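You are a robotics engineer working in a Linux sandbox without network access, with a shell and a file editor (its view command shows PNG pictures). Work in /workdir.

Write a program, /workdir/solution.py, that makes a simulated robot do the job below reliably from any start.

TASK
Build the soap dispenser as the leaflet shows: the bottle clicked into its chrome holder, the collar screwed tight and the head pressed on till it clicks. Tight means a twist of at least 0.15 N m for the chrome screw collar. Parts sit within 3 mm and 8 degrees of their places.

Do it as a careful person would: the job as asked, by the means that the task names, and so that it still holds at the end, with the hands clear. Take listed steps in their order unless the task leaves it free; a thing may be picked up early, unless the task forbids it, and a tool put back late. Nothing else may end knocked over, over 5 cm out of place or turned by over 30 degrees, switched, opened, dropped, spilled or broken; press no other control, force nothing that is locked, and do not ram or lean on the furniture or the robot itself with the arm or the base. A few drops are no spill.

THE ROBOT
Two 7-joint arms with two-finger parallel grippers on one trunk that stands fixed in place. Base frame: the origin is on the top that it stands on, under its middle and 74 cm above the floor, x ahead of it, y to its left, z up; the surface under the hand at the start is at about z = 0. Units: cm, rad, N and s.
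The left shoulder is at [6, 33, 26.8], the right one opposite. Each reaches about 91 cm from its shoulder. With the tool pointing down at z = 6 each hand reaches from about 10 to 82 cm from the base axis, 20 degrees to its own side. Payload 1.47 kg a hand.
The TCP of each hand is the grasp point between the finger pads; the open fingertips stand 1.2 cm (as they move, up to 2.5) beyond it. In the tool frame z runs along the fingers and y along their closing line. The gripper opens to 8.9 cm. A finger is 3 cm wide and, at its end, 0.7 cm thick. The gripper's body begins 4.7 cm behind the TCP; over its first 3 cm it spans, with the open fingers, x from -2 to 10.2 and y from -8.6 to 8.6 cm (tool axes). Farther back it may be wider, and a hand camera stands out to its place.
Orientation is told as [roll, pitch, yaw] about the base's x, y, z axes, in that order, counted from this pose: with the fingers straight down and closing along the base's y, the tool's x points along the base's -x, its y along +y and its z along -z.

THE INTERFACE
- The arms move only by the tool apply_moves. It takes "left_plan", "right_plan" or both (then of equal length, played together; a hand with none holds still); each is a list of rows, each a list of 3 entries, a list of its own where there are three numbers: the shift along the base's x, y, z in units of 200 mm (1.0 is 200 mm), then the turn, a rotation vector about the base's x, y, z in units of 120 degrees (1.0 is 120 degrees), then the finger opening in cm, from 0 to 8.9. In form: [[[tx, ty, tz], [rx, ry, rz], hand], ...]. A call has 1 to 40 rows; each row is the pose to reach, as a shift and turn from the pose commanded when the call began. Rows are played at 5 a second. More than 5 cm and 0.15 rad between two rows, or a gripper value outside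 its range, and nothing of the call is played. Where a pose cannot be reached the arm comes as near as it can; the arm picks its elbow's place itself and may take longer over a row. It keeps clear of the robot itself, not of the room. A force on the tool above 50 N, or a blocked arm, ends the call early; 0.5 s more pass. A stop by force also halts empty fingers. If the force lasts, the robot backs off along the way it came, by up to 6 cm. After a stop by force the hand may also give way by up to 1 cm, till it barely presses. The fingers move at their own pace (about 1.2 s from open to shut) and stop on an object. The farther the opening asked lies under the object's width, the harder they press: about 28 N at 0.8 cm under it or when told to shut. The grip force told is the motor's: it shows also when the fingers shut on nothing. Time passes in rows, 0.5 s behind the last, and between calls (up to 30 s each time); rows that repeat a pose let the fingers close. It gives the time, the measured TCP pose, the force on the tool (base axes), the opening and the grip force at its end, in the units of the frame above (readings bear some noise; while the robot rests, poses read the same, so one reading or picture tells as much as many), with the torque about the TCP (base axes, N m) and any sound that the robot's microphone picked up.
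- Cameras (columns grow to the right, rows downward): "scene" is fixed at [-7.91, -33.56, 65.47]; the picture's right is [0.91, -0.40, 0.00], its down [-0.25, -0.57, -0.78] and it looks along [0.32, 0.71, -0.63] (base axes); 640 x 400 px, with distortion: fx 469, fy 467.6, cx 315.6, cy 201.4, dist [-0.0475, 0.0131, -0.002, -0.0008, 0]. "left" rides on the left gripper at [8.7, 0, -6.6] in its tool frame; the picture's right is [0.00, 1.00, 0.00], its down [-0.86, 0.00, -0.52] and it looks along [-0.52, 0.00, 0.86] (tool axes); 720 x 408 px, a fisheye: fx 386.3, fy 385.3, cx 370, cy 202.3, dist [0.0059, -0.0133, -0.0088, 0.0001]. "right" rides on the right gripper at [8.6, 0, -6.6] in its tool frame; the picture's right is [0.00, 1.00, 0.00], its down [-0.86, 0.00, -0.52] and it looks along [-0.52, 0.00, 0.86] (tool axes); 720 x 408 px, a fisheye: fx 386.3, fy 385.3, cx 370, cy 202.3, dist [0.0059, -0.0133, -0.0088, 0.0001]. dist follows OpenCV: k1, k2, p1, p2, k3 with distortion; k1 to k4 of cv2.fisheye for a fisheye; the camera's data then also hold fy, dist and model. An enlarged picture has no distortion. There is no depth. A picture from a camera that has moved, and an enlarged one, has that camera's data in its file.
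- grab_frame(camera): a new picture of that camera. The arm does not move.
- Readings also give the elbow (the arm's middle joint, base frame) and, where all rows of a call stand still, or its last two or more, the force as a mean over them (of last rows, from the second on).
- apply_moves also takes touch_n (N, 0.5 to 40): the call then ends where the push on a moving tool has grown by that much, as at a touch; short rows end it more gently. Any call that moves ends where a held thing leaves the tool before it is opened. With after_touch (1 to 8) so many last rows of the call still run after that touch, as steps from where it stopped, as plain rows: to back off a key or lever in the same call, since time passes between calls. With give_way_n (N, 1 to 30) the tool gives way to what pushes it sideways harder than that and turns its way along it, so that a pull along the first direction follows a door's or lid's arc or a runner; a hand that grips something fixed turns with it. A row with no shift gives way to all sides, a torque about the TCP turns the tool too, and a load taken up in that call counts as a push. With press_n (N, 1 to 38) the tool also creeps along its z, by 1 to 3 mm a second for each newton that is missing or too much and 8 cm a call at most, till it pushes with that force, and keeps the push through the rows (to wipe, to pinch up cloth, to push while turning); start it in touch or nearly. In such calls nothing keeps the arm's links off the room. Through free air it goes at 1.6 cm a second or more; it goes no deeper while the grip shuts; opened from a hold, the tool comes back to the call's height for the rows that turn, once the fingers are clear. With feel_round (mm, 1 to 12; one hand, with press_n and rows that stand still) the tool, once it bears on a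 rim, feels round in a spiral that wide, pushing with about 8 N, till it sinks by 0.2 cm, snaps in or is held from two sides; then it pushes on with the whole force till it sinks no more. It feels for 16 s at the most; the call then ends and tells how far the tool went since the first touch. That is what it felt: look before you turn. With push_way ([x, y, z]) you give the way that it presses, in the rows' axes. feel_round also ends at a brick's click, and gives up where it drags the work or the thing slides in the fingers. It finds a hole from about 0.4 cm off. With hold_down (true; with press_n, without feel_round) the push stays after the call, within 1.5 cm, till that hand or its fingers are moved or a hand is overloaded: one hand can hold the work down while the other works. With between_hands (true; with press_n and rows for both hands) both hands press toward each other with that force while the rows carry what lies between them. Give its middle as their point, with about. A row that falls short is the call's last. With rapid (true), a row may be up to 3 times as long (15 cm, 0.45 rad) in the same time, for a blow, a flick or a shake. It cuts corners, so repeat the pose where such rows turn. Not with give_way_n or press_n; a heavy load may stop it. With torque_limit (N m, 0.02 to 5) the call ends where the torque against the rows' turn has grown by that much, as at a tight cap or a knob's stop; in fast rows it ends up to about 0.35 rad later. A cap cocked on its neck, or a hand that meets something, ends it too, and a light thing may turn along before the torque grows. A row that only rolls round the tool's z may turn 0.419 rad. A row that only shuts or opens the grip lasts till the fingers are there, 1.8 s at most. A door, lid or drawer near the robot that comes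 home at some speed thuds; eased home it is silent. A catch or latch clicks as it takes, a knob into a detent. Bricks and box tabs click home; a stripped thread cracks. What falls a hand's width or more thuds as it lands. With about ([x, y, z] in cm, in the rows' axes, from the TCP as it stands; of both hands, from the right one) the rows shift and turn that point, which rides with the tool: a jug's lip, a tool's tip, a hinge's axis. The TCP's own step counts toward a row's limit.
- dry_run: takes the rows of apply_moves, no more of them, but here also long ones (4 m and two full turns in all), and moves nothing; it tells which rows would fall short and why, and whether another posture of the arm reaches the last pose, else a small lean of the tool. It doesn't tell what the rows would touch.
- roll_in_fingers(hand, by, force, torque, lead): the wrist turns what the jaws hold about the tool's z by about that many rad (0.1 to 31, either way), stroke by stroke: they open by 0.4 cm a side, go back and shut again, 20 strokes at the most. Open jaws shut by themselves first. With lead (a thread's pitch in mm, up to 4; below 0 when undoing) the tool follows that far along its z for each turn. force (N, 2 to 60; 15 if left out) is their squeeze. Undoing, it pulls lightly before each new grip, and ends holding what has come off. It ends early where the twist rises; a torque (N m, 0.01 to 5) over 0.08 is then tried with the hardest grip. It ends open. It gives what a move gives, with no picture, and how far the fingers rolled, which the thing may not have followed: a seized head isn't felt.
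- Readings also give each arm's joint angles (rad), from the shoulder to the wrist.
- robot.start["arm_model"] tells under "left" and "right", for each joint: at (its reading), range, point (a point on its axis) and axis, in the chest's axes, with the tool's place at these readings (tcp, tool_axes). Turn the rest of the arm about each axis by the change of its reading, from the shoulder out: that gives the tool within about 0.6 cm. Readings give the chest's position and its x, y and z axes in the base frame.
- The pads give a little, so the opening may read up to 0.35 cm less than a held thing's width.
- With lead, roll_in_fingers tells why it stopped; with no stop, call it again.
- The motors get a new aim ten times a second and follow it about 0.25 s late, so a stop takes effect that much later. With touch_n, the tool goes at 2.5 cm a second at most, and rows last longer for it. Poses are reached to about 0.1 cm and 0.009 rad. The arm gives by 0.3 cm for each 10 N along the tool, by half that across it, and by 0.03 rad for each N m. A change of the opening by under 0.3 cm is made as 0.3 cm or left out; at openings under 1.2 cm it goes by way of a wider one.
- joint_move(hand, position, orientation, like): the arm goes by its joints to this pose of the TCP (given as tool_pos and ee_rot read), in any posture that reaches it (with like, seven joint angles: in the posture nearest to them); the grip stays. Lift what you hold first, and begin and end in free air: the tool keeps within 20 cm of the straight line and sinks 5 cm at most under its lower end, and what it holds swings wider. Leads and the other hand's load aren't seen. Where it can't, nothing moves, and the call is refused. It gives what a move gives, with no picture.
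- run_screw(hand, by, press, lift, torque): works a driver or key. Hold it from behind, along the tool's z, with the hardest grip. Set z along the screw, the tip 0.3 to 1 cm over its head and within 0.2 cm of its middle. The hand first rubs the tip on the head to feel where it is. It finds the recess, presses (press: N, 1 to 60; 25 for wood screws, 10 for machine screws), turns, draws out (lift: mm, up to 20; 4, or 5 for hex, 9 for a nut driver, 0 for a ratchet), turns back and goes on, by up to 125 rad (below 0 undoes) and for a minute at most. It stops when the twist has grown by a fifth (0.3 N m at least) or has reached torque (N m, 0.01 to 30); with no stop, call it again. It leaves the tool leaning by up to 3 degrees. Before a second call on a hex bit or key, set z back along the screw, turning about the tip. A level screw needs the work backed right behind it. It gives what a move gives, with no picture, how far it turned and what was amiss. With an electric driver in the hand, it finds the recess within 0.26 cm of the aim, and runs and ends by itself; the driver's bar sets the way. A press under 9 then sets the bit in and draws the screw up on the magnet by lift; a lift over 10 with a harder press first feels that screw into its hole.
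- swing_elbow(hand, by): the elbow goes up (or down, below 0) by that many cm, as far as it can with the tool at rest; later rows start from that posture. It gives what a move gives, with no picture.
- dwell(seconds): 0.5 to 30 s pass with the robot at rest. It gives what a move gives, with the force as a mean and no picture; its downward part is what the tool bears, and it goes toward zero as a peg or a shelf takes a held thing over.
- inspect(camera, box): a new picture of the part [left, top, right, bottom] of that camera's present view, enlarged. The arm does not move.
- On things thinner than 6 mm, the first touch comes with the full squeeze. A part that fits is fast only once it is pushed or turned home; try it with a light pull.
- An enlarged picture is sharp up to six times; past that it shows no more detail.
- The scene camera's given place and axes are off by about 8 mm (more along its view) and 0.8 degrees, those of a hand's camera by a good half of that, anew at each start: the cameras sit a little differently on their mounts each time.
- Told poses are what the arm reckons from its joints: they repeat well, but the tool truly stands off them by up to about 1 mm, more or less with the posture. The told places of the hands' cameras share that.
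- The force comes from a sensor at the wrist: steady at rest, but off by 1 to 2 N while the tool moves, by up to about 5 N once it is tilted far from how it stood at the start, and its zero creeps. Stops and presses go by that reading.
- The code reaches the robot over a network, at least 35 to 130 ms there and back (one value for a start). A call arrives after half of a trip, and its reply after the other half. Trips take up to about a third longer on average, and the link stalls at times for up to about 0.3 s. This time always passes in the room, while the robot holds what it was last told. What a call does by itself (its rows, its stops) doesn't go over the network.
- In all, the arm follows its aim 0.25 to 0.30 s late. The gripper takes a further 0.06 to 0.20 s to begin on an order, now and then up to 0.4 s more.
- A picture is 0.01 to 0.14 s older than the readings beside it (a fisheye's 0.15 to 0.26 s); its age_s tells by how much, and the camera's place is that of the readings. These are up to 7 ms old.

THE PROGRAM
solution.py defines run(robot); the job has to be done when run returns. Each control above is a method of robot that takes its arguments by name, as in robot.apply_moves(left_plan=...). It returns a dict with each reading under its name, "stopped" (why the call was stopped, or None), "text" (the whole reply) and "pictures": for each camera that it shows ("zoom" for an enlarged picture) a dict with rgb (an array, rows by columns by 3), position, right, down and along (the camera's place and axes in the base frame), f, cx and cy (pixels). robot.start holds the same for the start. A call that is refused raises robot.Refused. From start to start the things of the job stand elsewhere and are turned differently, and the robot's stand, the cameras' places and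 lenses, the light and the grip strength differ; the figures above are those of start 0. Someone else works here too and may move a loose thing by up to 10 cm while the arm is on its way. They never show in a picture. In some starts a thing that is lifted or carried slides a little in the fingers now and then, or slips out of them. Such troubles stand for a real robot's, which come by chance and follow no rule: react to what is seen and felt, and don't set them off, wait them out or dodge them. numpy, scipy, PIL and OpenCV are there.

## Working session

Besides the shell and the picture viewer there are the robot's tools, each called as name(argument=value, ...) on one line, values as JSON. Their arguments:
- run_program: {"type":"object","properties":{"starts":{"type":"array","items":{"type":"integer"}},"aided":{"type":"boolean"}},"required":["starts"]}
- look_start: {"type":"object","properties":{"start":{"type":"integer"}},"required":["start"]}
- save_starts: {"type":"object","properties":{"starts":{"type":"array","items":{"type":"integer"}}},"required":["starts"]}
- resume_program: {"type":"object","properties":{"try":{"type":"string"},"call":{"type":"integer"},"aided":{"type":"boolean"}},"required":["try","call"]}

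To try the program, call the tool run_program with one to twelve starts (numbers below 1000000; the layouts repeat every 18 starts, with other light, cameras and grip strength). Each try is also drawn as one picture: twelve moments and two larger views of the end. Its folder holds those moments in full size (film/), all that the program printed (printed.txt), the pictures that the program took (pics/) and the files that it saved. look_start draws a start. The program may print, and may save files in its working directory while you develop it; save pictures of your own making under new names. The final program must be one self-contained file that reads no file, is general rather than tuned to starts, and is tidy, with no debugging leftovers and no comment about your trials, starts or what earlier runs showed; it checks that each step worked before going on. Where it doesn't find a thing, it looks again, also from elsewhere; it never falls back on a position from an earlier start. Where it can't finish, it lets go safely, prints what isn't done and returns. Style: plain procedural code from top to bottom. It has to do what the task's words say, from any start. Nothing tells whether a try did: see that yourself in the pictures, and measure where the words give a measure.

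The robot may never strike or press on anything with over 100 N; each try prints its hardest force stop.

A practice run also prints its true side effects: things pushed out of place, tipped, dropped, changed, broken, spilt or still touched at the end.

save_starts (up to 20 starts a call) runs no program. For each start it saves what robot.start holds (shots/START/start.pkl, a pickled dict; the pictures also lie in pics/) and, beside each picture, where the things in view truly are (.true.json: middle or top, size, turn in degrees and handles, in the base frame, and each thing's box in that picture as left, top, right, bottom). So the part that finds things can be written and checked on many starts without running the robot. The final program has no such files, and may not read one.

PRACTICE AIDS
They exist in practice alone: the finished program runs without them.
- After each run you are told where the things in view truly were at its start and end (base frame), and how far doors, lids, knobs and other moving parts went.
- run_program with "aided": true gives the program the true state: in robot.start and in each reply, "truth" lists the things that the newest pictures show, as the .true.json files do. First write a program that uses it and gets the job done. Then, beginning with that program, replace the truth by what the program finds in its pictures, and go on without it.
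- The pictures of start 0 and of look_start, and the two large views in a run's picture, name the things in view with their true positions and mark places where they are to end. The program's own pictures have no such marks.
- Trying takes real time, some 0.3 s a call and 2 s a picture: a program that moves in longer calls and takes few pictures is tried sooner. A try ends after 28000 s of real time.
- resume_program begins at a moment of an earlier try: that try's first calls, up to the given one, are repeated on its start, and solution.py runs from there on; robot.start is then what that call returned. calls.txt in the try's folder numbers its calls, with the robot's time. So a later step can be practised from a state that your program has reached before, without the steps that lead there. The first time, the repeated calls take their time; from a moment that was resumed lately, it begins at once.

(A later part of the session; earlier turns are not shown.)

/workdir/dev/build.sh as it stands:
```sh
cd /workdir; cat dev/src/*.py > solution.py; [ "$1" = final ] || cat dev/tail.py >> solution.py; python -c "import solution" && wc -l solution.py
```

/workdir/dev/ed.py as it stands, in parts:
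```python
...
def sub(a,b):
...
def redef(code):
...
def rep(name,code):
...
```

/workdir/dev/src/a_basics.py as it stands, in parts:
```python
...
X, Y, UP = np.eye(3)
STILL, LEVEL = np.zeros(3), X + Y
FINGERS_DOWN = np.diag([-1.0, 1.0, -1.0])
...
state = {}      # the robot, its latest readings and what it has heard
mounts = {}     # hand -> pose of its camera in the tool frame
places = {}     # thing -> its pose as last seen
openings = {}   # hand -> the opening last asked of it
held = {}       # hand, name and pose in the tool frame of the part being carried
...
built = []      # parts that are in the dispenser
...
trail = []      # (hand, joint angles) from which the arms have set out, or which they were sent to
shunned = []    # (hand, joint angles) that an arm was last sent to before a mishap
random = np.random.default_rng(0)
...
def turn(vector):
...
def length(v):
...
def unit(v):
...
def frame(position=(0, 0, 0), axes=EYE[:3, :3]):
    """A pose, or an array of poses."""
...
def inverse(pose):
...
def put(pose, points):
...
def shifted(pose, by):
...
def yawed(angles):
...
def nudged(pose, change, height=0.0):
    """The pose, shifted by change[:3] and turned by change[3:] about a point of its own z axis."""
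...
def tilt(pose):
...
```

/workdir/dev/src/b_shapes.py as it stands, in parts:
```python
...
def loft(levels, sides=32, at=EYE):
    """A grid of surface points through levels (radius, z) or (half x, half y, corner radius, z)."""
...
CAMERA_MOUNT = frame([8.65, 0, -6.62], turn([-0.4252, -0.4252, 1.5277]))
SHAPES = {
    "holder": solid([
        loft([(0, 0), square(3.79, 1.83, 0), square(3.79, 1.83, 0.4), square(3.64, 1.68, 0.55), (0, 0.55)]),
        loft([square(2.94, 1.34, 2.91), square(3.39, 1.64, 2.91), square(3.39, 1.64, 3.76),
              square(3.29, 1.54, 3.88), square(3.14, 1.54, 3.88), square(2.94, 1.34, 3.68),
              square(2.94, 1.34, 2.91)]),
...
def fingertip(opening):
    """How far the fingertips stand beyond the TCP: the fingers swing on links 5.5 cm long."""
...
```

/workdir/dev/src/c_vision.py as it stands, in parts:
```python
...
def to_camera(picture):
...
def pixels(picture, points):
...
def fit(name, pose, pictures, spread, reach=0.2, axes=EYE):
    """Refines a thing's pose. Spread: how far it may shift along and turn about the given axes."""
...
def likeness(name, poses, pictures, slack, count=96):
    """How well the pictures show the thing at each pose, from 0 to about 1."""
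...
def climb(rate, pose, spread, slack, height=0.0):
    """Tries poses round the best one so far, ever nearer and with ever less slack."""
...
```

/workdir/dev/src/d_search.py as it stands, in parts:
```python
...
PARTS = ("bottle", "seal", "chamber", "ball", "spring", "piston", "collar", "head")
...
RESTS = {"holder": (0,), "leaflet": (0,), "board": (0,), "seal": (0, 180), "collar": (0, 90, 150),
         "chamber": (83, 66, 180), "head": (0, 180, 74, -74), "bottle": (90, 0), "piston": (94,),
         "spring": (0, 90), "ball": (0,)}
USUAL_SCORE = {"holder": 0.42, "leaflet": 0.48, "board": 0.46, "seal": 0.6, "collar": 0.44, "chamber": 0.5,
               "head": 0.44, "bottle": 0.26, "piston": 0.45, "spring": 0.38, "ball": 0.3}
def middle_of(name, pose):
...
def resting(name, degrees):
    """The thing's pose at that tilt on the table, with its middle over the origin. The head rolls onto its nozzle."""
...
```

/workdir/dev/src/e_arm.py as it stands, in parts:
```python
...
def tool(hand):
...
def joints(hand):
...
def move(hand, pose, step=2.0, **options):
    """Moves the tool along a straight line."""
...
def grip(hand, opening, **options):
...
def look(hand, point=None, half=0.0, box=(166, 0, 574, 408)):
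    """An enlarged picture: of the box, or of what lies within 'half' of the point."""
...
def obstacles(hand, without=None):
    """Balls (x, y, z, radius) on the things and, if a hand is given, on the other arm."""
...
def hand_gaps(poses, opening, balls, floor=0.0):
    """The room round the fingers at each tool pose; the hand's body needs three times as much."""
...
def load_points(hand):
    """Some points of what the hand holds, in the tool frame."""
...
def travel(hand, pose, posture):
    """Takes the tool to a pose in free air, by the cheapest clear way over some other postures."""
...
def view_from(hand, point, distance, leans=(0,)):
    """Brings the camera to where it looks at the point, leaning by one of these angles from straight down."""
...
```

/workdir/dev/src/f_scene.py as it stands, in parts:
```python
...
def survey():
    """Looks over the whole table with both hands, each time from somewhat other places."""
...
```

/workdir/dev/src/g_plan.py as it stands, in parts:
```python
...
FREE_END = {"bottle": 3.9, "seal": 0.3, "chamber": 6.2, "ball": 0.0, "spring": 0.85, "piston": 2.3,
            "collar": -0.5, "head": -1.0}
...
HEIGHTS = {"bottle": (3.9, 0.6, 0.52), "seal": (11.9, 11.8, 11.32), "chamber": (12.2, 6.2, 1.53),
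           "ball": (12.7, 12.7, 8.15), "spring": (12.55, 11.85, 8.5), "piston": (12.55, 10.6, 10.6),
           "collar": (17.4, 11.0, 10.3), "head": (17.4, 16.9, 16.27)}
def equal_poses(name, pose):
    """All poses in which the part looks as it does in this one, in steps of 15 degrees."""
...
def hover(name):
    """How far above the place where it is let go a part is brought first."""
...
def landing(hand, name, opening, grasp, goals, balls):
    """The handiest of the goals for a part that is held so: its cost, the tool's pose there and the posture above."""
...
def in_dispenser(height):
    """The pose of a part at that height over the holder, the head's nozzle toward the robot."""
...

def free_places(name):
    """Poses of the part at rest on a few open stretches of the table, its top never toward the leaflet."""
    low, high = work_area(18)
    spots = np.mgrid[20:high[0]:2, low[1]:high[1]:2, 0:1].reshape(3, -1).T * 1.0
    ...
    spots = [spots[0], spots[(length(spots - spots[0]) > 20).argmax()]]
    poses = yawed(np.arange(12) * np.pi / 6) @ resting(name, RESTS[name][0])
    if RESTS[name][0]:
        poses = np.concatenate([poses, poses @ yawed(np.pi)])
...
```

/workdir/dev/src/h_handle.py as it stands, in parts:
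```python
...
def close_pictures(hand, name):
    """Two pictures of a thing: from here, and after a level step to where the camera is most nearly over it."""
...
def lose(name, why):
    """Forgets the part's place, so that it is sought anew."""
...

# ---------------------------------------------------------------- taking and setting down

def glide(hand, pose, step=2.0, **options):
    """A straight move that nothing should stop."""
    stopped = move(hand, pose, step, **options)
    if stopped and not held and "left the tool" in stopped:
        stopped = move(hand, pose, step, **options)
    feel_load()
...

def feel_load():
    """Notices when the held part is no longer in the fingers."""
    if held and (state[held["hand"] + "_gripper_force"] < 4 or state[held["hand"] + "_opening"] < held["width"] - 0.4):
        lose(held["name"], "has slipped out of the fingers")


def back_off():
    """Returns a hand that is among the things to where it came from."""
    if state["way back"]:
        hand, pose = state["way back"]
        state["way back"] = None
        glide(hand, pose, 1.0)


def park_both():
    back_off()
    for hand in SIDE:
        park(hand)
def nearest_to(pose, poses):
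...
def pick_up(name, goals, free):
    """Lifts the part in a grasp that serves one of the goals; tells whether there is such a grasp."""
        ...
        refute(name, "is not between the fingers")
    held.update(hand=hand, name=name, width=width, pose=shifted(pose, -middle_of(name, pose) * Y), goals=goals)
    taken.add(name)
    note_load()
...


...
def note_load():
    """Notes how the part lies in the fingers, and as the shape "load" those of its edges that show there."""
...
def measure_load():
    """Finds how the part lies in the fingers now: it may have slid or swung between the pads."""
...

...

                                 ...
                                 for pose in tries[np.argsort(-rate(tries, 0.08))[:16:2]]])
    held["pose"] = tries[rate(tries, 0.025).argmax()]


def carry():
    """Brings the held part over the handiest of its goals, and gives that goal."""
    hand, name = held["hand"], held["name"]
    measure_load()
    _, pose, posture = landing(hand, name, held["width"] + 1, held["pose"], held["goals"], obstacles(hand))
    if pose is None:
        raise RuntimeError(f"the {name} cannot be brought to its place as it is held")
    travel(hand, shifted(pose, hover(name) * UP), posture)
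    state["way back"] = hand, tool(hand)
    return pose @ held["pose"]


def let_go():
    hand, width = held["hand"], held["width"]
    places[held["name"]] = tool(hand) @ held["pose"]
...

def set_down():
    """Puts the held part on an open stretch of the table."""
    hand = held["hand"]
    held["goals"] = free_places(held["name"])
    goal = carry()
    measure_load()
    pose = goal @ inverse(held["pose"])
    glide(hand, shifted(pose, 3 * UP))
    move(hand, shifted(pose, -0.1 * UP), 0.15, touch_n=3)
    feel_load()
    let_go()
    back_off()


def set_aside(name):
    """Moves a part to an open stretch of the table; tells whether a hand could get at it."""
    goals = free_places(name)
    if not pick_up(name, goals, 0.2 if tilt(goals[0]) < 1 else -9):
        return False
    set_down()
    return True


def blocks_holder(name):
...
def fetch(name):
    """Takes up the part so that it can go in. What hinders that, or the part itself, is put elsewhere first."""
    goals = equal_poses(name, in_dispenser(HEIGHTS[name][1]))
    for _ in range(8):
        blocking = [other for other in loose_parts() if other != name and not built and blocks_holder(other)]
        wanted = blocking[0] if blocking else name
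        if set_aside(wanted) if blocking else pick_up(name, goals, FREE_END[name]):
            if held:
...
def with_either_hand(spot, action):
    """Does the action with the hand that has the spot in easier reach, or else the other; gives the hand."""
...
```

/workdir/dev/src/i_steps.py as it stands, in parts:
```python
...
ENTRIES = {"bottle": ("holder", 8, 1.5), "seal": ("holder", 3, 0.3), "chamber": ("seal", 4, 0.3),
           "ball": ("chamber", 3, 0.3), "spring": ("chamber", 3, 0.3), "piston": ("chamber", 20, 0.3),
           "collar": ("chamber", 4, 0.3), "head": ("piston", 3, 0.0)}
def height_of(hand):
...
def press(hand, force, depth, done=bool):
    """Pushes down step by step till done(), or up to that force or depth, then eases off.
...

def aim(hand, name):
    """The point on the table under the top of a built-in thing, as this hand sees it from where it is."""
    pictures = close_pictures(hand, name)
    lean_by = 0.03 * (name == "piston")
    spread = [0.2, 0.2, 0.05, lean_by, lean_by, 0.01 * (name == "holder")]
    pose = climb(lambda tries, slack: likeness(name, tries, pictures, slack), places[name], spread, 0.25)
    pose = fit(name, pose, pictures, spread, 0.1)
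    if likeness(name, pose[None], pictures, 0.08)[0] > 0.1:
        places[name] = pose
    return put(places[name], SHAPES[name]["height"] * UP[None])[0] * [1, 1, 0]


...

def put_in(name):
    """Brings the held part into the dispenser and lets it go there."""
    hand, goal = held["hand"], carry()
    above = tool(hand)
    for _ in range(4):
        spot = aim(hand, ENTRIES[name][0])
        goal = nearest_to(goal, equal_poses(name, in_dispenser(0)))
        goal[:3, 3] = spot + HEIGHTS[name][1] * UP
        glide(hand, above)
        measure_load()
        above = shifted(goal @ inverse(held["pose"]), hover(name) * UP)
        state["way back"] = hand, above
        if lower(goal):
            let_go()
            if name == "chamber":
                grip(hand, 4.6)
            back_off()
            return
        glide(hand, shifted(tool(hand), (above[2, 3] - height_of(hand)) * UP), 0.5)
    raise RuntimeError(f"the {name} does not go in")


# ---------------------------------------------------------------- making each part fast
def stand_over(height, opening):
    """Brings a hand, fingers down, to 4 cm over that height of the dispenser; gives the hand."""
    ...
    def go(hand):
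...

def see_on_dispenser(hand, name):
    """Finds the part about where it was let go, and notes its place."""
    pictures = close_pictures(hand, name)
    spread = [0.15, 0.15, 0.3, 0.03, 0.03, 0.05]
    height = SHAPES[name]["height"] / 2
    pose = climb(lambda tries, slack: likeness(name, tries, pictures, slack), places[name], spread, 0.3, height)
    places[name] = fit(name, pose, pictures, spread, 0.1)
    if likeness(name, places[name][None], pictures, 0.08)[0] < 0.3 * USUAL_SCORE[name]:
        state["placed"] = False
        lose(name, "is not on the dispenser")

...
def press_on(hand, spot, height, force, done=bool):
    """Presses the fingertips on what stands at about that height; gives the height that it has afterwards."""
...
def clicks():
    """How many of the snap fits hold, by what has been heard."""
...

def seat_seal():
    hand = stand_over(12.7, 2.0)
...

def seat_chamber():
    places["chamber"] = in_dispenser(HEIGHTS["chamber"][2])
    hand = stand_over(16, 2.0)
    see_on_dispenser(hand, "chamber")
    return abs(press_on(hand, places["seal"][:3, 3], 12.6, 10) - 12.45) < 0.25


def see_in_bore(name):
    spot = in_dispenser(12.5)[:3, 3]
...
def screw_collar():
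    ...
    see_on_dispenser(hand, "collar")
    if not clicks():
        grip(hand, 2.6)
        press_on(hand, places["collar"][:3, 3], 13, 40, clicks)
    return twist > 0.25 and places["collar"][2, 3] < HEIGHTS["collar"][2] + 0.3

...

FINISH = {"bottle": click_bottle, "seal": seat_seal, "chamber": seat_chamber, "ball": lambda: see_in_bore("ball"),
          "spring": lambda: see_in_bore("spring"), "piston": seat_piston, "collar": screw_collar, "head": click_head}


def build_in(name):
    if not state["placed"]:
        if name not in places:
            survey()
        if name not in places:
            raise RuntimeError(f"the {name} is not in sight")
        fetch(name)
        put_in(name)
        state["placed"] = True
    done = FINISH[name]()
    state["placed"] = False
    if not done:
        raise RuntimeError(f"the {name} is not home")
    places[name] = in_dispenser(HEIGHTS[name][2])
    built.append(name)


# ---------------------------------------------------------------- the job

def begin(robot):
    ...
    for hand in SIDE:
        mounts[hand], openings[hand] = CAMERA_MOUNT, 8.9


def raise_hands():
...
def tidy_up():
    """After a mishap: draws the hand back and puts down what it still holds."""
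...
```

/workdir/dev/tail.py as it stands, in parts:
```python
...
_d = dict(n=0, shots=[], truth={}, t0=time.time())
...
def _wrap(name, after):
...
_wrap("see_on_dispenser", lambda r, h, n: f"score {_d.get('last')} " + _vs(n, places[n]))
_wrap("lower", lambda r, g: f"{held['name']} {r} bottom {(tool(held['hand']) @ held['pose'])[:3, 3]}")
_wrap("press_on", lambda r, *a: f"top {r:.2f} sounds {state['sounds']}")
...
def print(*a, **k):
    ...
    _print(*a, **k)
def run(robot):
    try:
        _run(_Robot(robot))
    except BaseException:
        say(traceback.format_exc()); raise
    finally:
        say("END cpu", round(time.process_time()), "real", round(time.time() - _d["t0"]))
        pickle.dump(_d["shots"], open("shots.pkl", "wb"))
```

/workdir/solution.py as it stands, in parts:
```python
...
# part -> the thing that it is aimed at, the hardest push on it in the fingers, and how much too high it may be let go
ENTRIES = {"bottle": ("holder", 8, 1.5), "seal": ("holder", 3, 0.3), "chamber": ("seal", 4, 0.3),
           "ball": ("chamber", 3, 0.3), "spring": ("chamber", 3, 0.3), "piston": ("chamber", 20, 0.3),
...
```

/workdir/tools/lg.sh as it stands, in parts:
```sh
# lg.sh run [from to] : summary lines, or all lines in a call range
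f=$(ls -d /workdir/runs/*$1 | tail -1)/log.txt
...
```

```bash
cd /workdir; bash tools/lg.sh 034_start9 412 478 190; bash tools/lg.sh 034_start17 440 470 190
```

```text
 collar at [43.22 52.03 1.7 ] tilt 0.0 | TRUE [43.3, 52.3, 1.7] tilt 0 yaw -100.0 (call 29) err [-0.08 -0.27 -0. ]
[413] . glide/move l [20.86, 30.06, 23.69] F [0.0, -0.7, -0.5] Mz 0.0 o 5.56 0.0 
[414] see_on_dispenser score [0.38] collar at [24.84 26.04 12.64] tilt 0.8 | TRUE [24.9, 26.0, 12.7] tilt 0 yaw -144.0 (call 414) err [-0.06 0.04 -0.06] (0s)
[415] . glide/move l [24.87, 25.96, 23.78] F [0.1, -0.8, -0.7] Mz -0.01 o 5.56 0.1 
[416] . come_down/move l [24.81, 26.05, 14.65] F [-0.2, -0.7, -0.6] Mz -0.01 o 5.56 0.0 {'touch_n': 4} 
[417] . come_down/move l [24.85, 26.07, 14.1] F [0.4, -0.5, -0.5] Mz 0.0 o 5.56 0.1 {'touch_n': 4} 
[418] . come_down/move l [24.83, 26.07, 13.69] F [0.3, -0.3, -0.7] Mz 0.0 o 5.56 0.1 {'touch_n': 4} 
[431] . screw_collar/roll l [24.88, 26.08, 13.72] F [0.1, -0.4, -0.6] Mz -0.01 o 5.56 0.1 
[432] . screw_collar/move l [24.85, 26.05, 13.72] F [0.0, -0.6, -0.5] Mz -0.01 o 5.56 0.0 
[433] . screw_collar/grip l [24.78, 26.08, 13.72] F [2.1, -1.1, 0.1] Mz 0.02 o 4.48 27.3 HEARD pop
[434] . screw_collar/roll l [24.95, 26.01, 13.54] F [1.7, -1.2, 2.0] Mz 0.0 o 4.48 26.9 {'press_n': 4, 'torque_limit': 0.1} 
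[435] . screw_collar/grip l [24.88, 26.04, 13.41] F [0.3, -0.4, -0.7] Mz -0.01 o 5.6 0.1 HEARD snap
[436] . screw_collar/roll l [24.88, 25.99, 13.39] F [0.1, -0.6, -0.7] Mz -0.01 o 5.6 0.0 
[437] . screw_collar/move l [24.86, 26.13, 13.69] F [0.4, -0.6, -0.6] Mz -0.01 o 5.6 0.0 
[438] . screw_collar/grip l [24.87, 26.08, 13.75] F [3.1, -0.5, -0.8] Mz 0.02 o 4.56 27.7 HEARD pop
[439] . screw_collar/roll l [25.05, 25.97, 13.57] F [-1.9, -0.7, 4.9] Mz 0.02 o 4.56 27.3 {'press_n': 4, 'torque_limit': 0.1} 
[440] . screw_collar/grip l [25.04, 25.97, 13.56] F [0.1, -0.4, -0.6] Mz -0.01 o 5.56 0.0 HEARD snap
[441] . screw_collar/roll l [24.98, 25.96, 13.41] F [0.1, -0.6, -0.4] Mz -0.01 o 5.56 0.1 
[442] . screw_collar/move l [24.84, 26.12, 13.66] F [-0.3, -0.2, -0.4] Mz -0.01 o 5.56 0.0 
[443] . screw_collar/grip l [24.9, 26.08, 13.77] F [2.3, -1.5, 0.9] Mz 0.01 o 4.52 22.8 HEARD pop
[444] . screw_collar/roll l [24.97, 25.99, 13.6] F [-0.1, -1.3, 3.2] Mz 0.01 o 4.52 22.7 {'press_n': 4, 'torque_limit': 0.1} 
[445] . screw_collar/grip l [24.94, 26.0, 13.47] F [0.1, -0.6, -0.5] Mz 0.0 o 5.56 0.0 
[446] . screw_collar/roll l [24.9, 25.98, 13.49] F [0.1, -0.5, -0.6] Mz -0.01 o 5.56 0.1 
[447] . screw_collar/move l [24.88, 26.14, 13.76] F [0.2, -0.5, -0.8] Mz 0.0 o 5.56 0.2 
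[448] . screw_collar/grip l [24.92, 26.09, 13.75] F [0.6, -0.1, 1.9] Mz -0.01 o 4.48 27.0 
[449] . screw_collar/roll l [24.98, 25.99, 13.55] F [-0.5, -0.4, 3.0] Mz 0.02 o 4.48 27.2 {'press_n': 4, 'torque_limit': 0.1} 
[450] . screw_collar/grip l [24.92, 25.99, 13.46] F [0.3, -0.3, -0.4] Mz 0.0 o 5.6 0.0 
[451] . screw_collar/roll l [24.91, 25.95, 13.41] F [0.3, -0.3, -0.4] Mz -0.01 o 5.6 0.1 
[452] . screw_collar/move l [24.87, 26.05, 13.77] F [0.2, -0.6, -0.6] Mz 0.0 o 5.6 0.1 
[453] . screw_collar/grip l [24.9, 26.05, 13.79] F [0.7, -0.6, -0.4] Mz -0.01 o 4.56 27.1 
[454] . screw_collar/roll l [24.97, 26.08, 13.73] F [-0.1, -0.1, 0.1] Mz -0.01 o 4.56 26.7 {'press_n': 4, 'torque_limit': 0.1} @5: the torque grew by the amount asked; the comm 
[455] . screw_collar/roll l [24.96, 26.06, 13.73] F [-0.1, -0.7, -0.7] Mz 0.02 o 4.56 26.8 
[456] . screw_collar/roll l [24.94, 26.08, 13.73] F [-0.5, -0.3, -0.1] Mz 0.02 o 4.56 27.5 
[457] . screw_collar/roll l [24.98, 26.06, 13.74] F [0.6, -0.7, -0.6] Mz 0.04 o 4.56 27.4 
[458] . screw_collar/roll l [24.99, 26.05, 13.74] F [0.5, -1.2, -0.7] Mz 0.23 o 4.56 26.9 
[459] . screw_collar/roll l [25.01, 26.05, 13.74] F [0.5, -0.8, -0.7] Mz 0.4 o 4.56 27.4 
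[460] . screw_collar/grip l [25.01, 26.05, 13.73] F [-0.1, -0.3, -0.5] Mz 0.0 o 5.56 0.0 
[461] . screw_collar/roll l [25.0, 26.06, 13.73] F [0.1, -0.3, -0.7] Mz 0.01 o 5.56 0.1 
[462] . glide/move l [24.8, 26.07, 23.74] F [-0.3, -0.4, -0.8] Mz -0.01 o 5.56 0.0 
[465] . glide/move l [20.81, 30.04, 23.73] F [0.2, -0.7, -0.4] Mz 0.0 o 5.56 0.0 
[466] see_on_dispenser score [0.37] collar at [24.98 26.04 12.07] tilt 0.4 | TRUE [25.0, 26.0, 12.0] tilt 0 yaw -154.0 (call 466) err [-0.02 0.04 0.07] (0s)
[467] . screw_collar/grip l [20.81, 30.03, 23.71] F [0.2, -0.6, -0.5] Mz 0.0 o 2.56 0.1 
[468] . glide/move l [24.99, 25.98, 23.68] F [0.0, -0.5, -0.6] Mz 0.01 o 2.56 0.1 
[469] . come_down/move l [24.93, 26.07, 16.95] F [0.0, -0.4, -0.6] Mz 0.0 o 2.56 0.1 {'touch_n': 4} 
[470] . come_down/move l [24.95, 26.11, 16.34] F [-0.1, -0.3, -0.5] Mz 0.0 o 2.56 0.1 {'touch_n': 4} 
[471] . come_down/move l [25.01, 26.06, 15.91] F [-0.1, -0.4, -0.3] Mz 0.0 o 2.56 0.1 {'touch_n': 4} 
[472] . press_on/move l [25.06, 26.03, 15.33] F [-0.5, -0.3, -0.1] Mz 0.01 o 2.56 0.1 {'touch_n': 3} @9: TOUCH as w 
[473] . press_on/press l [25.06, 25.99, 15.32] F [0.5, 0.5, 2.6] Mz 0.0 o 2.56 0.1 
[474] . press_on/press l [25.08, 26.01, 15.32] F [-2.2, -0.3, 7.6] Mz 0.02 o 2.56 0.4 
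[475] . press_on/press l [25.1, 26.01, 15.31] F [-4.2, 0.6, 12.1] Mz 0.05 o 2.56 0.1 
[476] . press_on/press l [25.08, 26.05, 15.3] F [-2.6, -1.6, 14.6] Mz 0.05 o 2.6 1.5 
[477] . press_on/press l [25.05, 26.03, 15.3] F [-0.4, -0.6, 17.5] Mz 0.04 o 2.6 1.7 
[478] . press_on/press l [25.03, 25.99, 15.31] F [-0.5, 2.2, 21.6] Mz 0.01 o 2.65 2.3 HEARD snap
[448] . screw_collar/roll l [29.96, 11.01, 13.71] F [-0.8, 0.0, -0.2] Mz 0.01 o 5.58 0.1 
[449] . screw_collar/move l [29.95, 11.02, 13.69] F [-1.0, 0.2, -0.2] Mz 0.01 o 5.58 0.0 
[450] . screw_collar/grip l [29.96, 11.01, 13.71] F [-0.9, 0.3, 0.0] Mz 0.01 o 4.49 27.3 HEARD pop
[451] . screw_collar/roll l [29.97, 11.02, 13.55] F [-0.6, -0.3, 2.9] Mz 0.04 o 4.49 27.5 {'press_n': 4, 'torque_limit': 0.1} 
[452] . screw_collar/grip l [29.94, 11.11, 13.35] F [-0.7, 0.2, -0.2] Mz 0.01 o 5.62 0.1 HEARD snap
[453] . screw_collar/roll l [29.91, 11.07, 13.36] F [-0.8, 0.2, -0.4] Mz 0.0 o 5.62 0.0 
[454] . screw_collar/move l [29.94, 11.02, 13.67] F [-0.9, 0.1, -0.3] Mz 0.01 o 5.62 0.0 
[455] . screw_collar/grip l [29.99, 10.98, 13.7] F [1.5, -2.7, -0.3] Mz 0.02 o 4.56 27.2 
[456] . screw_collar/roll l [30.0, 11.02, 13.55] F [-1.8, 1.2, 5.0] Mz 0.03 o 4.56 27.4 {'press_n': 4, 'torque_limit': 0.1} 
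[457] . screw_collar/grip l [30.0, 11.02, 13.55] F [-1.0, 0.2, -0.4] Mz 0.01 o 5.58 0.2 
[458] . screw_collar/roll l [29.98, 11.05, 13.3] F [-1.0, 0.1, -0.3] Mz 0.01 o 5.58 0.0 
[459] . screw_collar/move l [29.87, 10.99, 13.72] F [-1.2, 0.2, -0.6] Mz 0.0 o 5.58 0.0 
[460] . screw_collar/grip l [29.95, 10.94, 13.78] F [1.3, -1.4, -0.5] Mz 0.0 o 4.52 22.4 
[461] . screw_collar/roll l [30.0, 11.07, 13.65] F [0.4, 2.7, 5.0] Mz 0.04 o 4.52 22.3 {'press_n': 4, 'torque_limit': 0.1} 
[462] . screw_collar/grip l [29.99, 11.08, 13.64] F [-1.1, 0.2, -0.2] Mz 0.02 o 5.58 0.1 
[463] . screw_collar/roll l [29.96, 11.07, 13.48] F [-1.1, 0.1, -0.4] Mz 0.01 o 5.58 0.1 
[464] . screw_collar/move l [29.82, 11.03, 13.61] F [-1.2, 0.1, -0.3] Mz 0.01 o 5.58 0.1 
[465] . screw_collar/grip l [29.95, 10.94, 13.67] F [0.2, -2.3, -0.3] Mz 0.02 o 4.52 26.9 
[466] . screw_collar/roll l [30.02, 11.06, 13.49] F [2.1, 0.0, 1.5] Mz 0.05 o 4.52 27.6 {'press_n': 4, 'torque_limit': 0.1} 
[467] . screw_collar/grip l [29.87, 11.11, 13.39] F [-1.2, 0.1, -0.2] Mz 0.01 o 5.66 0.1 
[468] . screw_collar/roll l [29.92, 11.09, 13.34] F [-1.2, 0.1, -0.3] Mz 0.01 o 5.66 0.0 
[469] . screw_collar/move l [29.95, 11.0, 13.75] F [-1.0, 0.2, -0.3] Mz 0.0 o 5.66 0.0 
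[470] . screw_collar/grip l [29.98, 10.98, 13.76] F [1.9, 1.3, -0.2] Mz -0.01 o 4.56 27.8 
```

```bash
cd /workdir; cat > /tmp/e3.py <<'EOF'
exec(open('/workdir/dev/ed.py').read())
# ---- setting down
sub('def free_places(name):\n    """Poses of the part at rest on a few','def free_places(name, rest):\n    """Poses of the part at that rest on a few')
sub('''    poses = yawed(np.arange(12) * np.pi / 6) @ resting(name, RESTS[name][0])
    if RESTS[name][0]:''','''    poses = yawed(np.arange(12) * np.pi / 6) @ rest
    if tilt(rest) > 0.1:''')
sub(''', goals=goals)
    taken''',''')
    taken''')
sub('''# ---------------------------------------------------------------- taking and setting down
''','''# ---------------------------------------------------------------- taking and setting down

# part -> the tilts, in degrees, at which it may be set down, the best first; from a slant it falls upright
SET_DOWN = {"bottle": (90, 0), "seal": (0, 55), "chamber": (83,), "ball": (0,), "spring": (0, 90), "piston": (94,),
            "collar": (0, 30, 90), "head": (0, 74)}

''')
redef('''
def feel_load():
    """Notices when the held part is no longer in the fingers. Over the dispenser it may have fallen into place."""
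    if held and (state[held["hand"] + "_gripper_force"] < 4 or state[held["hand"] + "_opening"] < held["width"] - 0.4):
        name, places[held["name"]] = held["name"], tool(held["hand"]) @ held["pose"]
        if not on_dispenser(name):
            lose(name, "has slipped out of the fingers")
        held.clear()
        places[name] = in_dispenser(HEIGHTS[name][1])
        raise RuntimeError(f"the {name} has slipped out over the dispenser")


def on_dispenser(name):
    """Whether the part is the next to go in, and was last seen upright over the holder."""
    return (name == PARTS[len(built)] and name in taken and name in places and tilt(places[name]) < 0.5
            and length((middle_of(name, places[name]) - places["holder"][:3, 3])[:2]) < 1.5)
''')
redef('''
def carry(goals):
    """Brings the held part over the handiest of the goals and gives that one; None if none can be reached."""
    hand, name = held["hand"], held["name"]
    measure_load()
    _, pose, posture = landing(hand, name, held["width"] + 1, held["pose"], goals, obstacles(hand))
    if pose is None:
        return None
    travel(hand, shifted(pose, hover(name) * UP), posture)
    state["way back"] = hand, tool(hand)
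    return pose @ held["pose"]
''')
redef('''
def set_down():
    """Puts the held part on an open stretch of the table: as it should rest, or else as it hangs in the fingers."""
    hand, name = held["hand"], held["name"]
    lowest = max(load_points(hand)[:, 2].max(), fingertip(held["width"]) + 0.2)
    rests = [resting(name, degrees) for degrees in SET_DOWN[name]] + [frame(lowest * UP, FINGERS_DOWN) @ held["pose"]]
    for rest in rests:
        goal = carry(free_places(name, rest))
        if goal is not None:
            break
    else:
        raise RuntimeError(f"there is no room to set the {name} down")
    measure_load()
    pose = goal @ inverse(held["pose"])
    glide(hand, shifted(pose, 3 * UP))
    move(hand, shifted(pose, -0.1 * UP), 0.15, touch_n=3)
    feel_load()
    let_go()
    back_off()
''')
redef('''
def set_aside(name):
    """Moves a part to an open stretch of the table; tells whether a hand could get at it."""
    for degrees in SET_DOWN[name]:
        if pick_up(name, free_places(name, resting(name, degrees)), -9 if degrees else 0.2):
            set_down()
            return True
    return False
''')
sub('''    held["pose"] = tries[rate(tries, 0.025).argmax()]
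''','''    held["pose"] = tries[rate(tries, 0.025).argmax()]
    if likeness("load", axes @ held["pose"][None], pictures, 0.025)[0] < 0.18:
        find_swung_load(pictures)


def find_swung_load(pictures):
    """Seeks the held part by its whole shape, wherever it may have swung about the pads."""
    name, axes = held["name"], tool(held["hand"])
    pivot = put(inverse(held["pose"]), (fingertip(held["width"]) - 1) * UP[None])[0, 2]
    changes = np.mgrid[-2:2.1:0.2, 0:1, -1:2.1:0.2, 0:1, -1.6:1.61:0.08, 0:1].reshape(6, -1).T
    tries = axes @ nudged(held["pose"], changes, pivot)
    pose = fit(name, tries[likeness(name, tries, pictures, 0.2).argmax()], pictures, [0.2, 0.03, 0.2, 0, 0.1, 0], 0.2, axes)
    swung, unswung = likeness(name, np.array([pose, axes @ held["pose"]]), pictures, 0.06)
    if swung > unswung + 0.1:
        held["pose"] = inverse(axes) @ pose
        note_load()
''')
sub('''    goals = equal_poses(name, in_dispenser(HEIGHTS[name][1]))
    for _ in range(8):''','''    for _ in range(8):''')
sub("pick_up(name, goals, FREE_END[name])","pick_up(name, entry_poses(name), FREE_END[name])")
sub('''def free_places(''','''def entry_poses(name):
    return equal_poses(name, in_dispenser(HEIGHTS[name][1]))


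def free_places(''')
# ---- steps
redef('''
def aim(hand, name):
    """The point on the table under the top of a built-in thing, as this hand sees it from where it is."""
    start, lean_by = tool(hand), 0.04 * (name == "piston")
    spread = [0.2, 0.2, 0.05 + 3 * lean_by, lean_by, lean_by, 0.01 * (name == "holder")]
    score, pose = seek(name, close_pictures(hand, name), spread)
    if score > 0.12:
        places[name] = pose
    glide(hand, start)
    return top_of(name) * LEVEL
''')
sub('''def aim(hand, name):''','''def top_of(name):
    return put(places[name], SHAPES[name]["height"] * UP[None])[0]


def seek(name, pictures, spread):
    """The score and pose of the thing, within that spread of where it was last seen."""
    def rate(tries, slack):
        return likeness(name, tries, pictures, slack)

    spread, height = np.array(spread), SHAPES[name]["height"] / 2
    tries = nudged(places[name], random.normal(size=(3000, 6)) * spread, height)
    pose = climb(rate, tries[rate(tries, 0.2).argmax()], spread / 3, 0.2, height)
    pose = fit(name, pose, pictures, spread, 0.1)
    return likeness(name, pose[None], pictures, 0.08)[0], pose


def aim(hand, name):''')
redef('''
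def lower(goal, meets):
    """Lowers the held part to its goal, feeling round wherever it is stopped; tells whether it got there.

    Meets: the height of the part at which it may first touch.
    The head sinks only a little on the rod before it is pressed, so its rim is set on the rod first, to compare.
    """
    hand, name = held["hand"], held["name"]
    pose, (_, force, leeway) = goal @ inverse(held["pose"]), ENTRIES[name]
    enough = pose[2, 3] + leeway
    offsets = [0.1 * np.sqrt(k) * turn((2.4 * k + state["t"]) * UP) @ X for k in range(8 if force < 10 else 3)]
    if name == "head":
        offsets.insert(0, 0.65 * unit(pose[:3, 1] * LEVEL))
    for gap in (1.5, 0.5):
        move(hand, shifted(pose, offsets[0] + (meets + gap - goal[2, 3]) * UP), 0.4, touch_n=4)
    for k, offset in enumerate(offsets):
        if k:
            move(hand, shifted(tool(hand), 0.6 * UP))
            move(hand, shifted(pose, offset + (height_of(hand) - 0.2 - pose[2, 3]) * UP), touch_n=4)
        move(hand, shifted(pose, offset), 0.1, touch_n=2.5)
        if height_of(hand) > enough:
            press(hand, force, height_of(hand) - enough)
        feel_load()
        if name == "head" and k == 0:
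            enough = height_of(hand) - 0.09
        elif height_of(hand) < enough + 0.01:
            return True
    return False


def leave_in(hand, name):
    """Sees that the part will stay when it is let go, and lets it go."""
    if name in ("piston", "head"):
        press(hand, 13, 0.3)
    if name == "chamber":
        path = shifted(tool(hand), np.outer(np.arange(0, 4.6, 0.2), -UP))
        roomy = np.cumprod(hand_gaps(path, held["width"], obstacles(hand)) > 0.25)
        move(hand, path[max(roomy.sum() - 1, 0)], 0.1, touch_n=2.5)
    let_go()
    if name == "chamber":
        grip(hand, 4.6)
        grip(hand, 7.5)
    back_off()
''')
redef('''
def put_in(name):
    """Brings the held part into the dispenser and lets it go there. The collar is threaded over the rod first."""
    hand = held["hand"]
    for _ in range(4):
        goal = carry(entry_poses(name))
        if goal is None:
            break
        spot = aim(hand, ENTRIES[name][0])
        goal = frame(spot + HEIGHTS[name][1] * UP, nearest_to(goal, entry_poses(name))[:3, :3])
        stages = [(goal, HEIGHTS[name][0])]
        if name == "collar":
            stages = [(frame(aim(hand, "piston") + 14.2 * UP, goal[:3, :3]), 15.3), (goal, 12.6)]
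        measure_load()
        if length((tool(hand) @ held["pose"] - goal)[:3, 2]) < 0.3:
            above = shifted(goal @ inverse(held["pose"]), hover(name) * UP)
            state["way back"] = hand, above
            if all(lower(*stage) for stage in stages):
                return leave_in(hand, name)
        back_off()
    raise RuntimeError(f"the {name} does not go in as it is held")
''')
redef('''
def see_on_dispenser(hand, name):
    """Finds the part about where it was let go, or at a second look farther off, and notes its place."""
    for spread in ([0.15, 0.15, 0.3, 0.03, 0.03, 0.05], [0.3, 0.3, 2.0, 0.12, 0.12, 0.15]):
        score, pose = seek(name, close_pictures(hand, name), spread)
        if score > 0.45 * max(USUAL_SCORE[name], 0.4):
            places[name] = pose
            return
    lose(name, "is not on the dispenser")
''')
redef('''
def seat_chamber():
    places["chamber"] = in_dispenser(HEIGHTS["chamber"][2])
    hand = stand_over(16, 2.0)
    see_on_dispenser(hand, "chamber")
    top = press_on(hand, top_of("chamber"), max(top_of("chamber")[2], 12.6), 10)
    return abs(top - 12.5) < 0.25 and "chamber" in bore_shows()
''')
rep('see_in_bore','''
def bore_shows():
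    """Which of chamber, ball and spring are at home, as seen from straight above."""
    spot = in_dispenser(12.5)[:3, 3]
    hand = with_either_hand(spot, lambda hand: view_from(hand, spot, 19))
    grip(hand, 8.9)
    pictures, shown = [look(hand, spot, 2)], []
    score, pose = seek("chamber", pictures, [0.15, 0.15, 0, 0, 0, 0])
    if score > 0.33:
        shown.append("chamber")
    ball = fit("ball", frame([*middle_of("chamber", pose)[:2], HEIGHTS["ball"][2]]), pictures, [0.1] * 3 + [0] * 3, 0.1)
    if shown and likeness("ball", ball[None], pictures, 0.05)[0] > 0.35:
        shown.append("ball")
        rings = loft([(radius, 2.9) for radius in np.arange(0.46, 0.95, 0.02)], 48, to_camera(pictures[0]) @ ball)
        shade = cv2.remap(pictures[0]["rgb"], np.float32(pixels(pictures[0], rings)), None, cv2.INTER_LINEAR)
        shade = np.log(shade.mean(2) + 30)
        if np.median((shade[4:-4] - np.maximum(shade[:-8], shade[8:])).max(0)) > 0.2:
            shown.append("spring")
    return shown


def seat_ball():
    if not any("ball" in bore_shows() for _ in range(2)):
        lose("ball", "is not in the chamber")
    return True


def seat_spring():
    """A spring that has caught in the chamber's mouth is tapped down."""
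    if "spring" in bore_shows():
        return True
    hand = stand_over(15, 0.0)
    see_on_dispenser(hand, "spring")
    press_on(hand, top_of("spring"), top_of("spring")[2], 5)
    return "spring" in bore_shows()
''')
sub('''"ball": lambda: see_in_bore("ball"),
          "spring": lambda: see_in_bore("spring"), "piston"''','''"ball": seat_ball,
          "spring": seat_spring, "piston"''')
sub('''    if not clicks():
        grip(hand, 2.6)
        press_on(hand, places["collar"][:3, 3], 13, 40, clicks)
''','')
redef('''
def build_in(name):
    """Puts the part in and makes it fast. One that will not go home is taken out and put in afresh."""
    if built and not clicks():
        click_bottle_again()
    if not on_dispenser(name) or len(shunned) % 4 == 3:
        if name not in places:
            survey()
        if name not in places:
            raise RuntimeError(f"the {name} is not in sight")
        fetch(name)
        put_in(name)
    if not FINISH[name]():
        raise RuntimeError(f"the {name} is not home")
    places[name] = in_dispenser(HEIGHTS[name][2])
    built.append(name)
    shunned.clear()
''')
sub('''def seat_seal():''','''def click_bottle_again():
    """Presses on what the bottle bears by now, with a finger on either side of the rod."""
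    height = 13.3 if on_dispenser("collar") or "collar" in built else 12.7
    press_on(stand_over(20, 2.6), places["holder"][:3, 3], height, 40, clicks)
    state["sounds"] = ["snap"]


def seat_seal():''')
redef('''
def run(robot):
    begin(robot)
    while len(built) < len(PARTS) and len(shunned) < 10:
        if not attempt(next_step):
            shunned.append(trail[-1])
    for step in (tidy_up, let_go_here, park_both):
        attempt(step)
    print("Not done: " + ", ".join(PARTS[len(built):]) if len(built) < len(PARTS) else "The dispenser is built.")
''')
sub('''def run(robot):''','''def next_step():
    tidy_up()
    if "holder" not in places:
        raise_hands()
    build_in(PARTS[len(built)])


def let_go_here():
    """Lowers a part that is still held till it touches, and lets it go."""
    if held:
        hand = held["hand"]
        state["way back"] = hand, tool(hand)
        move(hand, shifted(tool(hand), -height_of(hand) * UP), touch_n=3)
        let_go()
        back_off()


def attempt(step):
    try:
        step()
        return True
    except (RuntimeError, state["robot"].Refused) as trouble:
        print("Mishap:", trouble)
        return False


def run(robot):''')
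sub('''        mounts[hand], openings[hand] = CAMERA_MOUNT, 8.9
''','''        mounts[hand], openings[hand] = CAMERA_MOUNT, 8.9
        trail.append((hand, joints(hand)))
''')
s=open('/workdir/dev/tail.py').read()
s=s.replace('_wrap("lower", lambda r, g:','_wrap("bore_shows", lambda r: f"{r} {_d.get(\'last\')}")\n_wrap("find_swung_load", lambda r, P: f"{_d.get(\'last\')}")\n_wrap("lower", lambda r, *g:')
open('/workdir/dev/tail.py','w').write(s)
EOF
python /tmp/e3.py; bash dev/build.sh; grep -n '"placed"\|placed=' dev/src/*.py; grep -h "aim.*holder" runs/034_start*/log.txt | cut -c1-150
```

```text
1921 solution.py
dev/src/i_steps.py:323:                 room=np.array([[-50, -60], [75, 70]]), placed=False, studied=None)
[106] aim score [0.47] spot [ 29.96 -18.95   0.  ] holder at [ 29.96 -18.95   1.85] tilt 0.0 (1s)
[168] aim score [0.36] spot [ 30.06 -19.09   0.  ] holder at [ 30.06 -19.09   1.77] tilt 0.0 (0s)
[100] aim score [0.32] spot [19.98 -9.04  0.  ] holder at [19.98 -9.04  1.93] tilt 0.0 (1s)
[211] aim score [0.28] spot [20.   -9.08  0.  ] holder at [20.   -9.08  1.88] tilt 0.0 (0s)
[171] aim score [0.48] spot [ 29.9  -18.98   0.  ] holder at [ 29.9  -18.98   1.78] tilt 0.0 (1s)
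[237] aim score [0.48] spot [ 29.93 -19.02   0.  ] holder at [ 29.93 -19.02   1.79] tilt 0.0 (0s)
[300] aim score [0.48] spot [ 29.94 -19.09   0.  ] holder at [ 29.94 -19.09   1.85] tilt 0.0 (1s)
[363] aim score [0.46] spot [ 29.9  -19.04   0.  ] holder at [ 29.9  -19.04   1.81] tilt 0.0 (1s)
[63] aim score [0.27] spot [29.91 11.09  0.  ] holder at [29.91 11.09  1.88] tilt 0.0 (1s)
[124] aim score [0.39] spot [30.06 10.99  0.  ] holder at [30.06 10.99  1.88] tilt 0.0 (0s)
[76] aim score [0.21] spot [ 20.   -19.14   0.  ] holder at [ 20.   -19.14   1.92] tilt 0.0 (1s)
[139] aim score [0.34] spot [ 20.1 -19.5   0. ] holder at [ 20.1 -19.5   1.9] tilt 0.0 (1s)
[71] aim score [0.45] spot [20.02 10.98  0.  ] holder at [20.02 10.98  1.98] tilt 0.0 (1s)
[133] aim score [0.41] spot [19.96 11.02  0.  ] holder at [19.96 11.02  2.01] tilt 0.0 (0s)
[61] aim score [0.46] spot [24.93 25.97  0.  ] holder at [24.93 25.97  1.75] tilt 0.0 (1s)
[121] aim score [0.36] spot [24.88 26.02  0.  ] holder at [24.88 26.02  1.77] tilt 0.0 (1s)
```

```bash
cd /workdir; grep -h "see_on_dispenser.*bottle" runs/03[1-4]_start*/log.txt | cut -c1-190; grep -h "lower seal" runs/034_start*/log.txt | cut -c1-150
```

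```text
[132] see_on_dispenser score [0.46] bottle at [ 29.92 -18.97   6.32] tilt 0.5 | TRUE [30.0, -19.0, 6.3] tilt 0 yaw 90.0 (call 132) err [-0.08  0.03  0.02] (1s)
[78] see_on_dispenser score [0.34] bottle at [ 30.03 -19.01   6.29] tilt 3.0 | TRUE [30.0, -19.0, 6.3] tilt 0 yaw 90.0 (call 78) err [ 0.03 -0.01 -0.01] (1s)
[113] see_on_dispenser score [0.4] bottle at [29.95 21.16  6.25] tilt 1.9 | TRUE [30.0, 21.0, 6.3] tilt 0 yaw 90.0 (call 113) err [-0.05  0.16 -0.05] (0s)
[122] see_on_dispenser score [0.39] bottle at [ 30.   -19.05   6.31] tilt 0.4 | TRUE [30.0, -19.0, 6.3] tilt 0 yaw 0.0 (call 122) err [-0.   -0.05  0.01] (0s)
[116] see_on_dispenser score [0.44] bottle at [19.95 -8.86  6.21] tilt 0.8 | TRUE [20.0, -9.0, 6.3] tilt 0 yaw 0.0 (call 116) err [-0.05  0.14 -0.09] (0s)
[79] see_on_dispenser score [0.41] bottle at [29.99 10.98  6.42] tilt 0.5 | TRUE [30.0, 11.0, 6.3] tilt 0 yaw 0.0 (call 79) err [-0.01 -0.02  0.12] (0s)
[92] see_on_dispenser score [0.47] bottle at [ 19.96 -18.97   6.3 ] tilt 0.7 | TRUE [20.0, -19.0, 6.3] tilt 0 yaw 0.0 (call 92) err [-0.04  0.03 -0.  ] (0s)
[86] see_on_dispenser score [0.38] bottle at [19.99 10.95  6.34] tilt 0.9 | TRUE [20.0, 11.0, 6.3] tilt 0 yaw 1.0 (call 86) err [-0.01 -0.05  0.04] (1s)
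[76] see_on_dispenser score [0.45] bottle at [24.71 25.72  6.23] tilt 3.3 | TRUE [25.0, 26.0, 6.3] tilt 0 yaw -90.0 (call 76) err [-0.29 -0.28 -0.07] (1s)
[173] lower seal True bottom [ 30.01 -19.11  11.8 ] (0s)
[216] lower seal True bottom [19.97 -9.04 11.79] (0s)
[129] lower seal True bottom [30.07 11.01 11.89] (0s)
[144] lower seal True bottom [ 20.12 -19.49  11.99] (0s)
[138] lower seal True bottom [19.93 11.   11.81] (0s)
[126] lower seal True bottom [24.91 26.04 11.85] (0s)
```

```bash
cd /workdir; cat > /tmp/e4.py <<'EOF'
exec(open('/workdir/dev/ed.py').read())
sub(", placed=False, studied=None)",", studied=None)")
sub('"seal": ("holder", 3, 0.3)','"seal": ("bottle", 3, 0.3)')
sub('''    if score > 0.12:
        places[name] = pose
''','''    if score > 0.12:
        places[name] = shifted(pose, (places[name] - pose)[2, 3] * UP)
''')
EOF
python /tmp/e4.py; bash dev/build.sh; python -m pyflakes solution.py 2>&1 | head
```

```text
1921 solution.py
python3.13: No module named pyflakes
```

run_program(starts=[0,2,4,6], aided=true)

```text
start 0: the program ran to its end; ended at 1231 s after 1099 calls; force stops 0; side effects: none; picture: runs/036_start0/film.png
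truly, at the start (base frame, cm): blue neck seal middle [28.0, 31.1, 0.5], turned 54.0 degrees; white pump chamber middle [9.2, 17.7, 1.0], turned -171.0 degrees; steel valve ball middle [14.3, 2.6, 2.5], turned -77.0 degrees; steel pump spring middle [15.4, 9.9, 1.3], turned 132.0 degrees; green pump piston middle [19.4, 0.9, 4.2], turned -77.0 degrees; frosted square bottle middle [22.3, 41.1, 2.9], turned 3.0 degrees; chrome screw collar middle [33.1, 46.6, 1.7], turned 88.0 degrees; chrome pump head middle [29.2, 18.4, 1.4], turned -174.0 degrees; leaflet middle [48.9, 21.9, 13.3], turned -96.0 degrees; wash bag middle [38.5, 74.1, 6.3], turned -6.0 degrees; pump parts board middle [18.3, -3.6, 4.4], turned -77.0 degrees; wash bag middle [38.4, -31.8, 6.3], turned 6.0 degrees
truly, at the end (base frame, cm): blue neck seal middle [20.0, 21.0, 11.7], turned -53.0 degrees; white pump chamber middle [20.0, 21.0, 7.0], turned -96.0 degrees; steel valve ball middle [20.0, 21.0, 8.7], turned -161.0 degrees; steel pump spring middle [19.9, 21.0, 9.8], turned -13.0 degrees; green pump piston middle [19.9, 21.0, 14.0], turned 176.0 degrees; frosted square bottle middle [20.0, 21.0, 6.2], turned -94.0 degrees; chrome screw collar middle [20.0, 21.0, 12.0], turned 2.0 degrees; chrome pump head middle [18.3, 21.0, 17.7], turned -90.0 degrees; wash bag middle [38.4, -31.8, 6.3], turned 6.0 degrees
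Mishap: the bottle has slipped out of the fingers
Mishap: the bottle is not where it was seen
Mishap: the collar is not home
The dispenser is built.

start 2: the program ran to its end; ended at 907 s after 842 calls; force stops 0; side effects: none; picture: runs/036_start2/film.png
truly, at the start (base frame, cm): blue neck seal middle [31.8, 38.0, 0.5], turned 35.0 degrees; white pump chamber middle [31.3, 16.8, 1.0], turned -66.0 degrees; steel valve ball middle [18.3, 3.8, 2.5], turned -110.0 degrees; steel pump spring middle [13.3, -11.2, 2.1], turned -146.0 degrees; green pump piston middle [21.6, -0.5, 4.2], turned -110.0 degrees; frosted square bottle middle [25.9, 56.6, 2.9], turned 61.0 degrees; chrome screw collar middle [4.7, 18.1, 1.7], turned 142.0 degrees; chrome pump head middle [13.7, 14.1, 1.4], turned -136.0 degrees; wash bag middle [38.5, 74.1, 6.3], turned -6.0 degrees; leaflet middle [50.6, 27.2, 13.3], turned -91.0 degrees; pump parts board middle [18.1, -3.6, 4.4], turned -110.0 degrees; wash bag middle [38.4, -31.8, 6.3], turned 6.0 degrees
truly, at the end (base frame, cm): blue neck seal middle [20.0, 20.9, 11.7], turned -46.0 degrees; white pump chamber middle [20.0, 21.0, 7.0], turned -128.0 degrees; steel valve ball middle [20.0, 21.0, 8.7], turned 140.0 degrees; green pump piston middle [20.0, 21.0, 14.0], turned -131.0 degrees; frosted square bottle middle [20.0, 21.0, 6.2], turned -4.0 degrees; chrome screw collar middle [20.0, 21.0, 12.0], turned 172.0 degrees; chrome pump head middle [18.3, 20.9, 17.7], turned -89.0 degrees; wash bag middle [38.4, -31.8, 6.3], turned 6.0 degrees
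Mishap: the spring does not go in as it is held
Mishap: the right arm has no clear way
The dispenser is built.

start 4: the program ran to its end; ended at 468 s after 342 calls; force stops 0; side effects: none; picture: runs/036_start4/film.png
truly, at the start (base frame, cm): blue neck seal middle [35.9, -28.2, 0.5], turned 27.0 degrees; white pump chamber middle [19.0, -30.0, 1.0], turned -124.0 degrees; steel valve ball middle [19.9, -41.4, 2.5], turned -100.0 degrees; steel pump spring middle [21.8, -14.9, 1.3], turned 75.0 degrees; green pump piston middle [23.9, -45.0, 4.2], turned -100.0 degrees; frosted square bottle middle [14.3, 1.9, 2.9], turned -70.0 degrees; chrome screw collar middle [15.2, -16.4, 1.7], turned 111.0 degrees; chrome pump head middle [38.6, -20.3, 1.4], turned -161.0 degrees; leaflet middle [55.3, -13.9, 13.3], turned -84.0 degrees; pump parts board middle [21.0, -48.7, 4.4], turned -100.0 degrees; wash bag middle [43.4, -76.8, 6.3], turned 6.0 degrees; wash bag middle [43.5, 29.1, 6.3], turned -6.0 degrees
truly, at the end (base frame, cm): blue neck seal middle [25.0, -24.0, 11.8], turned 41.0 degrees; white pump chamber middle [19.0, -30.0, 1.0], turned -124.0 degrees; steel valve ball middle [19.9, -41.4, 2.5], turned -100.0 degrees; steel pump spring middle [21.8, -14.9, 1.3], turned 75.0 degrees; green pump piston middle [23.9, -45.0, 4.2], turned -100.0 degrees; frosted square bottle middle [25.0, -24.0, 6.2], turned 90.0 degrees; chrome screw collar middle [15.2, -16.4, 1.7], turned 111.0 degrees; chrome pump head middle [38.6, -20.3, 1.4], turned -161.0 degrees; pump parts board middle [21.0, -48.7, 4.4], turned -100.0 degrees
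Mishap: no hand can get at the chamber
Mishap: no hand can get at the chamber
Mishap: no hand can get at the chamber
Mishap: no hand can get at the chamber
Mishap: no hand can get at the chamber
Mishap: no hand can get at the chamber
Mishap: no hand can get at the chamber
Mishap: no hand can get at the chamber
Mishap: no hand can get at the chamber
Mishap: no hand can get at the chamber
Not done: chamber, ball, spring, piston, collar, head

start 6: the program ran to its end; ended at 830 s after 703 calls; force stops 0; side effects: none; picture: runs/036_start6/film.png
truly, at the start (base frame, cm): blue neck seal middle [28.2, -0.1, 0.5], turned -139.0 degrees; white pump chamber middle [41.0, -41.2, 1.0], turned -145.0 degrees; steel valve ball middle [17.4, -21.8, 2.5], turned -83.0 degrees; steel pump spring middle [27.0, -46.1, 1.3], turned 43.0 degrees; green pump piston middle [22.3, -24.0, 4.2], turned -83.0 degrees; frosted square bottle middle [12.4, 10.8, 2.9], turned -42.0 degrees; chrome screw collar middle [27.2, 8.2, 1.7], turned -31.0 degrees; chrome pump head middle [12.6, -2.3, 1.4], turned -66.0 degrees; leaflet middle [50.5, -1.6, 13.3], turned -90.0 degrees; wash bag middle [38.4, -61.8, 6.3], turned 6.0 degrees; pump parts board middle [20.6, -28.4, 4.4], turned -83.0 degrees
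truly, at the end (base frame, cm): blue neck seal middle [20.0, -9.0, 11.8], turned -159.0 degrees; white pump chamber middle [20.0, -9.0, 7.0], turned -133.0 degrees; steel valve ball middle [20.0, -9.0, 8.7], turned 3.0 degrees; steel pump spring middle [19.9, -9.0, 9.8], turned 117.0 degrees; green pump piston middle [20.0, -9.0, 14.0], turned -89.0 degrees; frosted square bottle middle [20.0, -9.0, 6.2], turned -4.0 degrees; chrome screw collar middle [20.0, -9.0, 12.0], turned -56.0 degrees; chrome pump head middle [18.2, -9.0, 17.6], turned -91.0 degrees; wash bag middle [38.5, 44.1, 6.3], turned -6.0 degrees; wash bag middle [38.4, -61.8, 6.3], turned 6.0 degrees
Mishap: the hand met something on its way to the bottle
Mishap: the left arm has no clear way
The dispenser is built.
```

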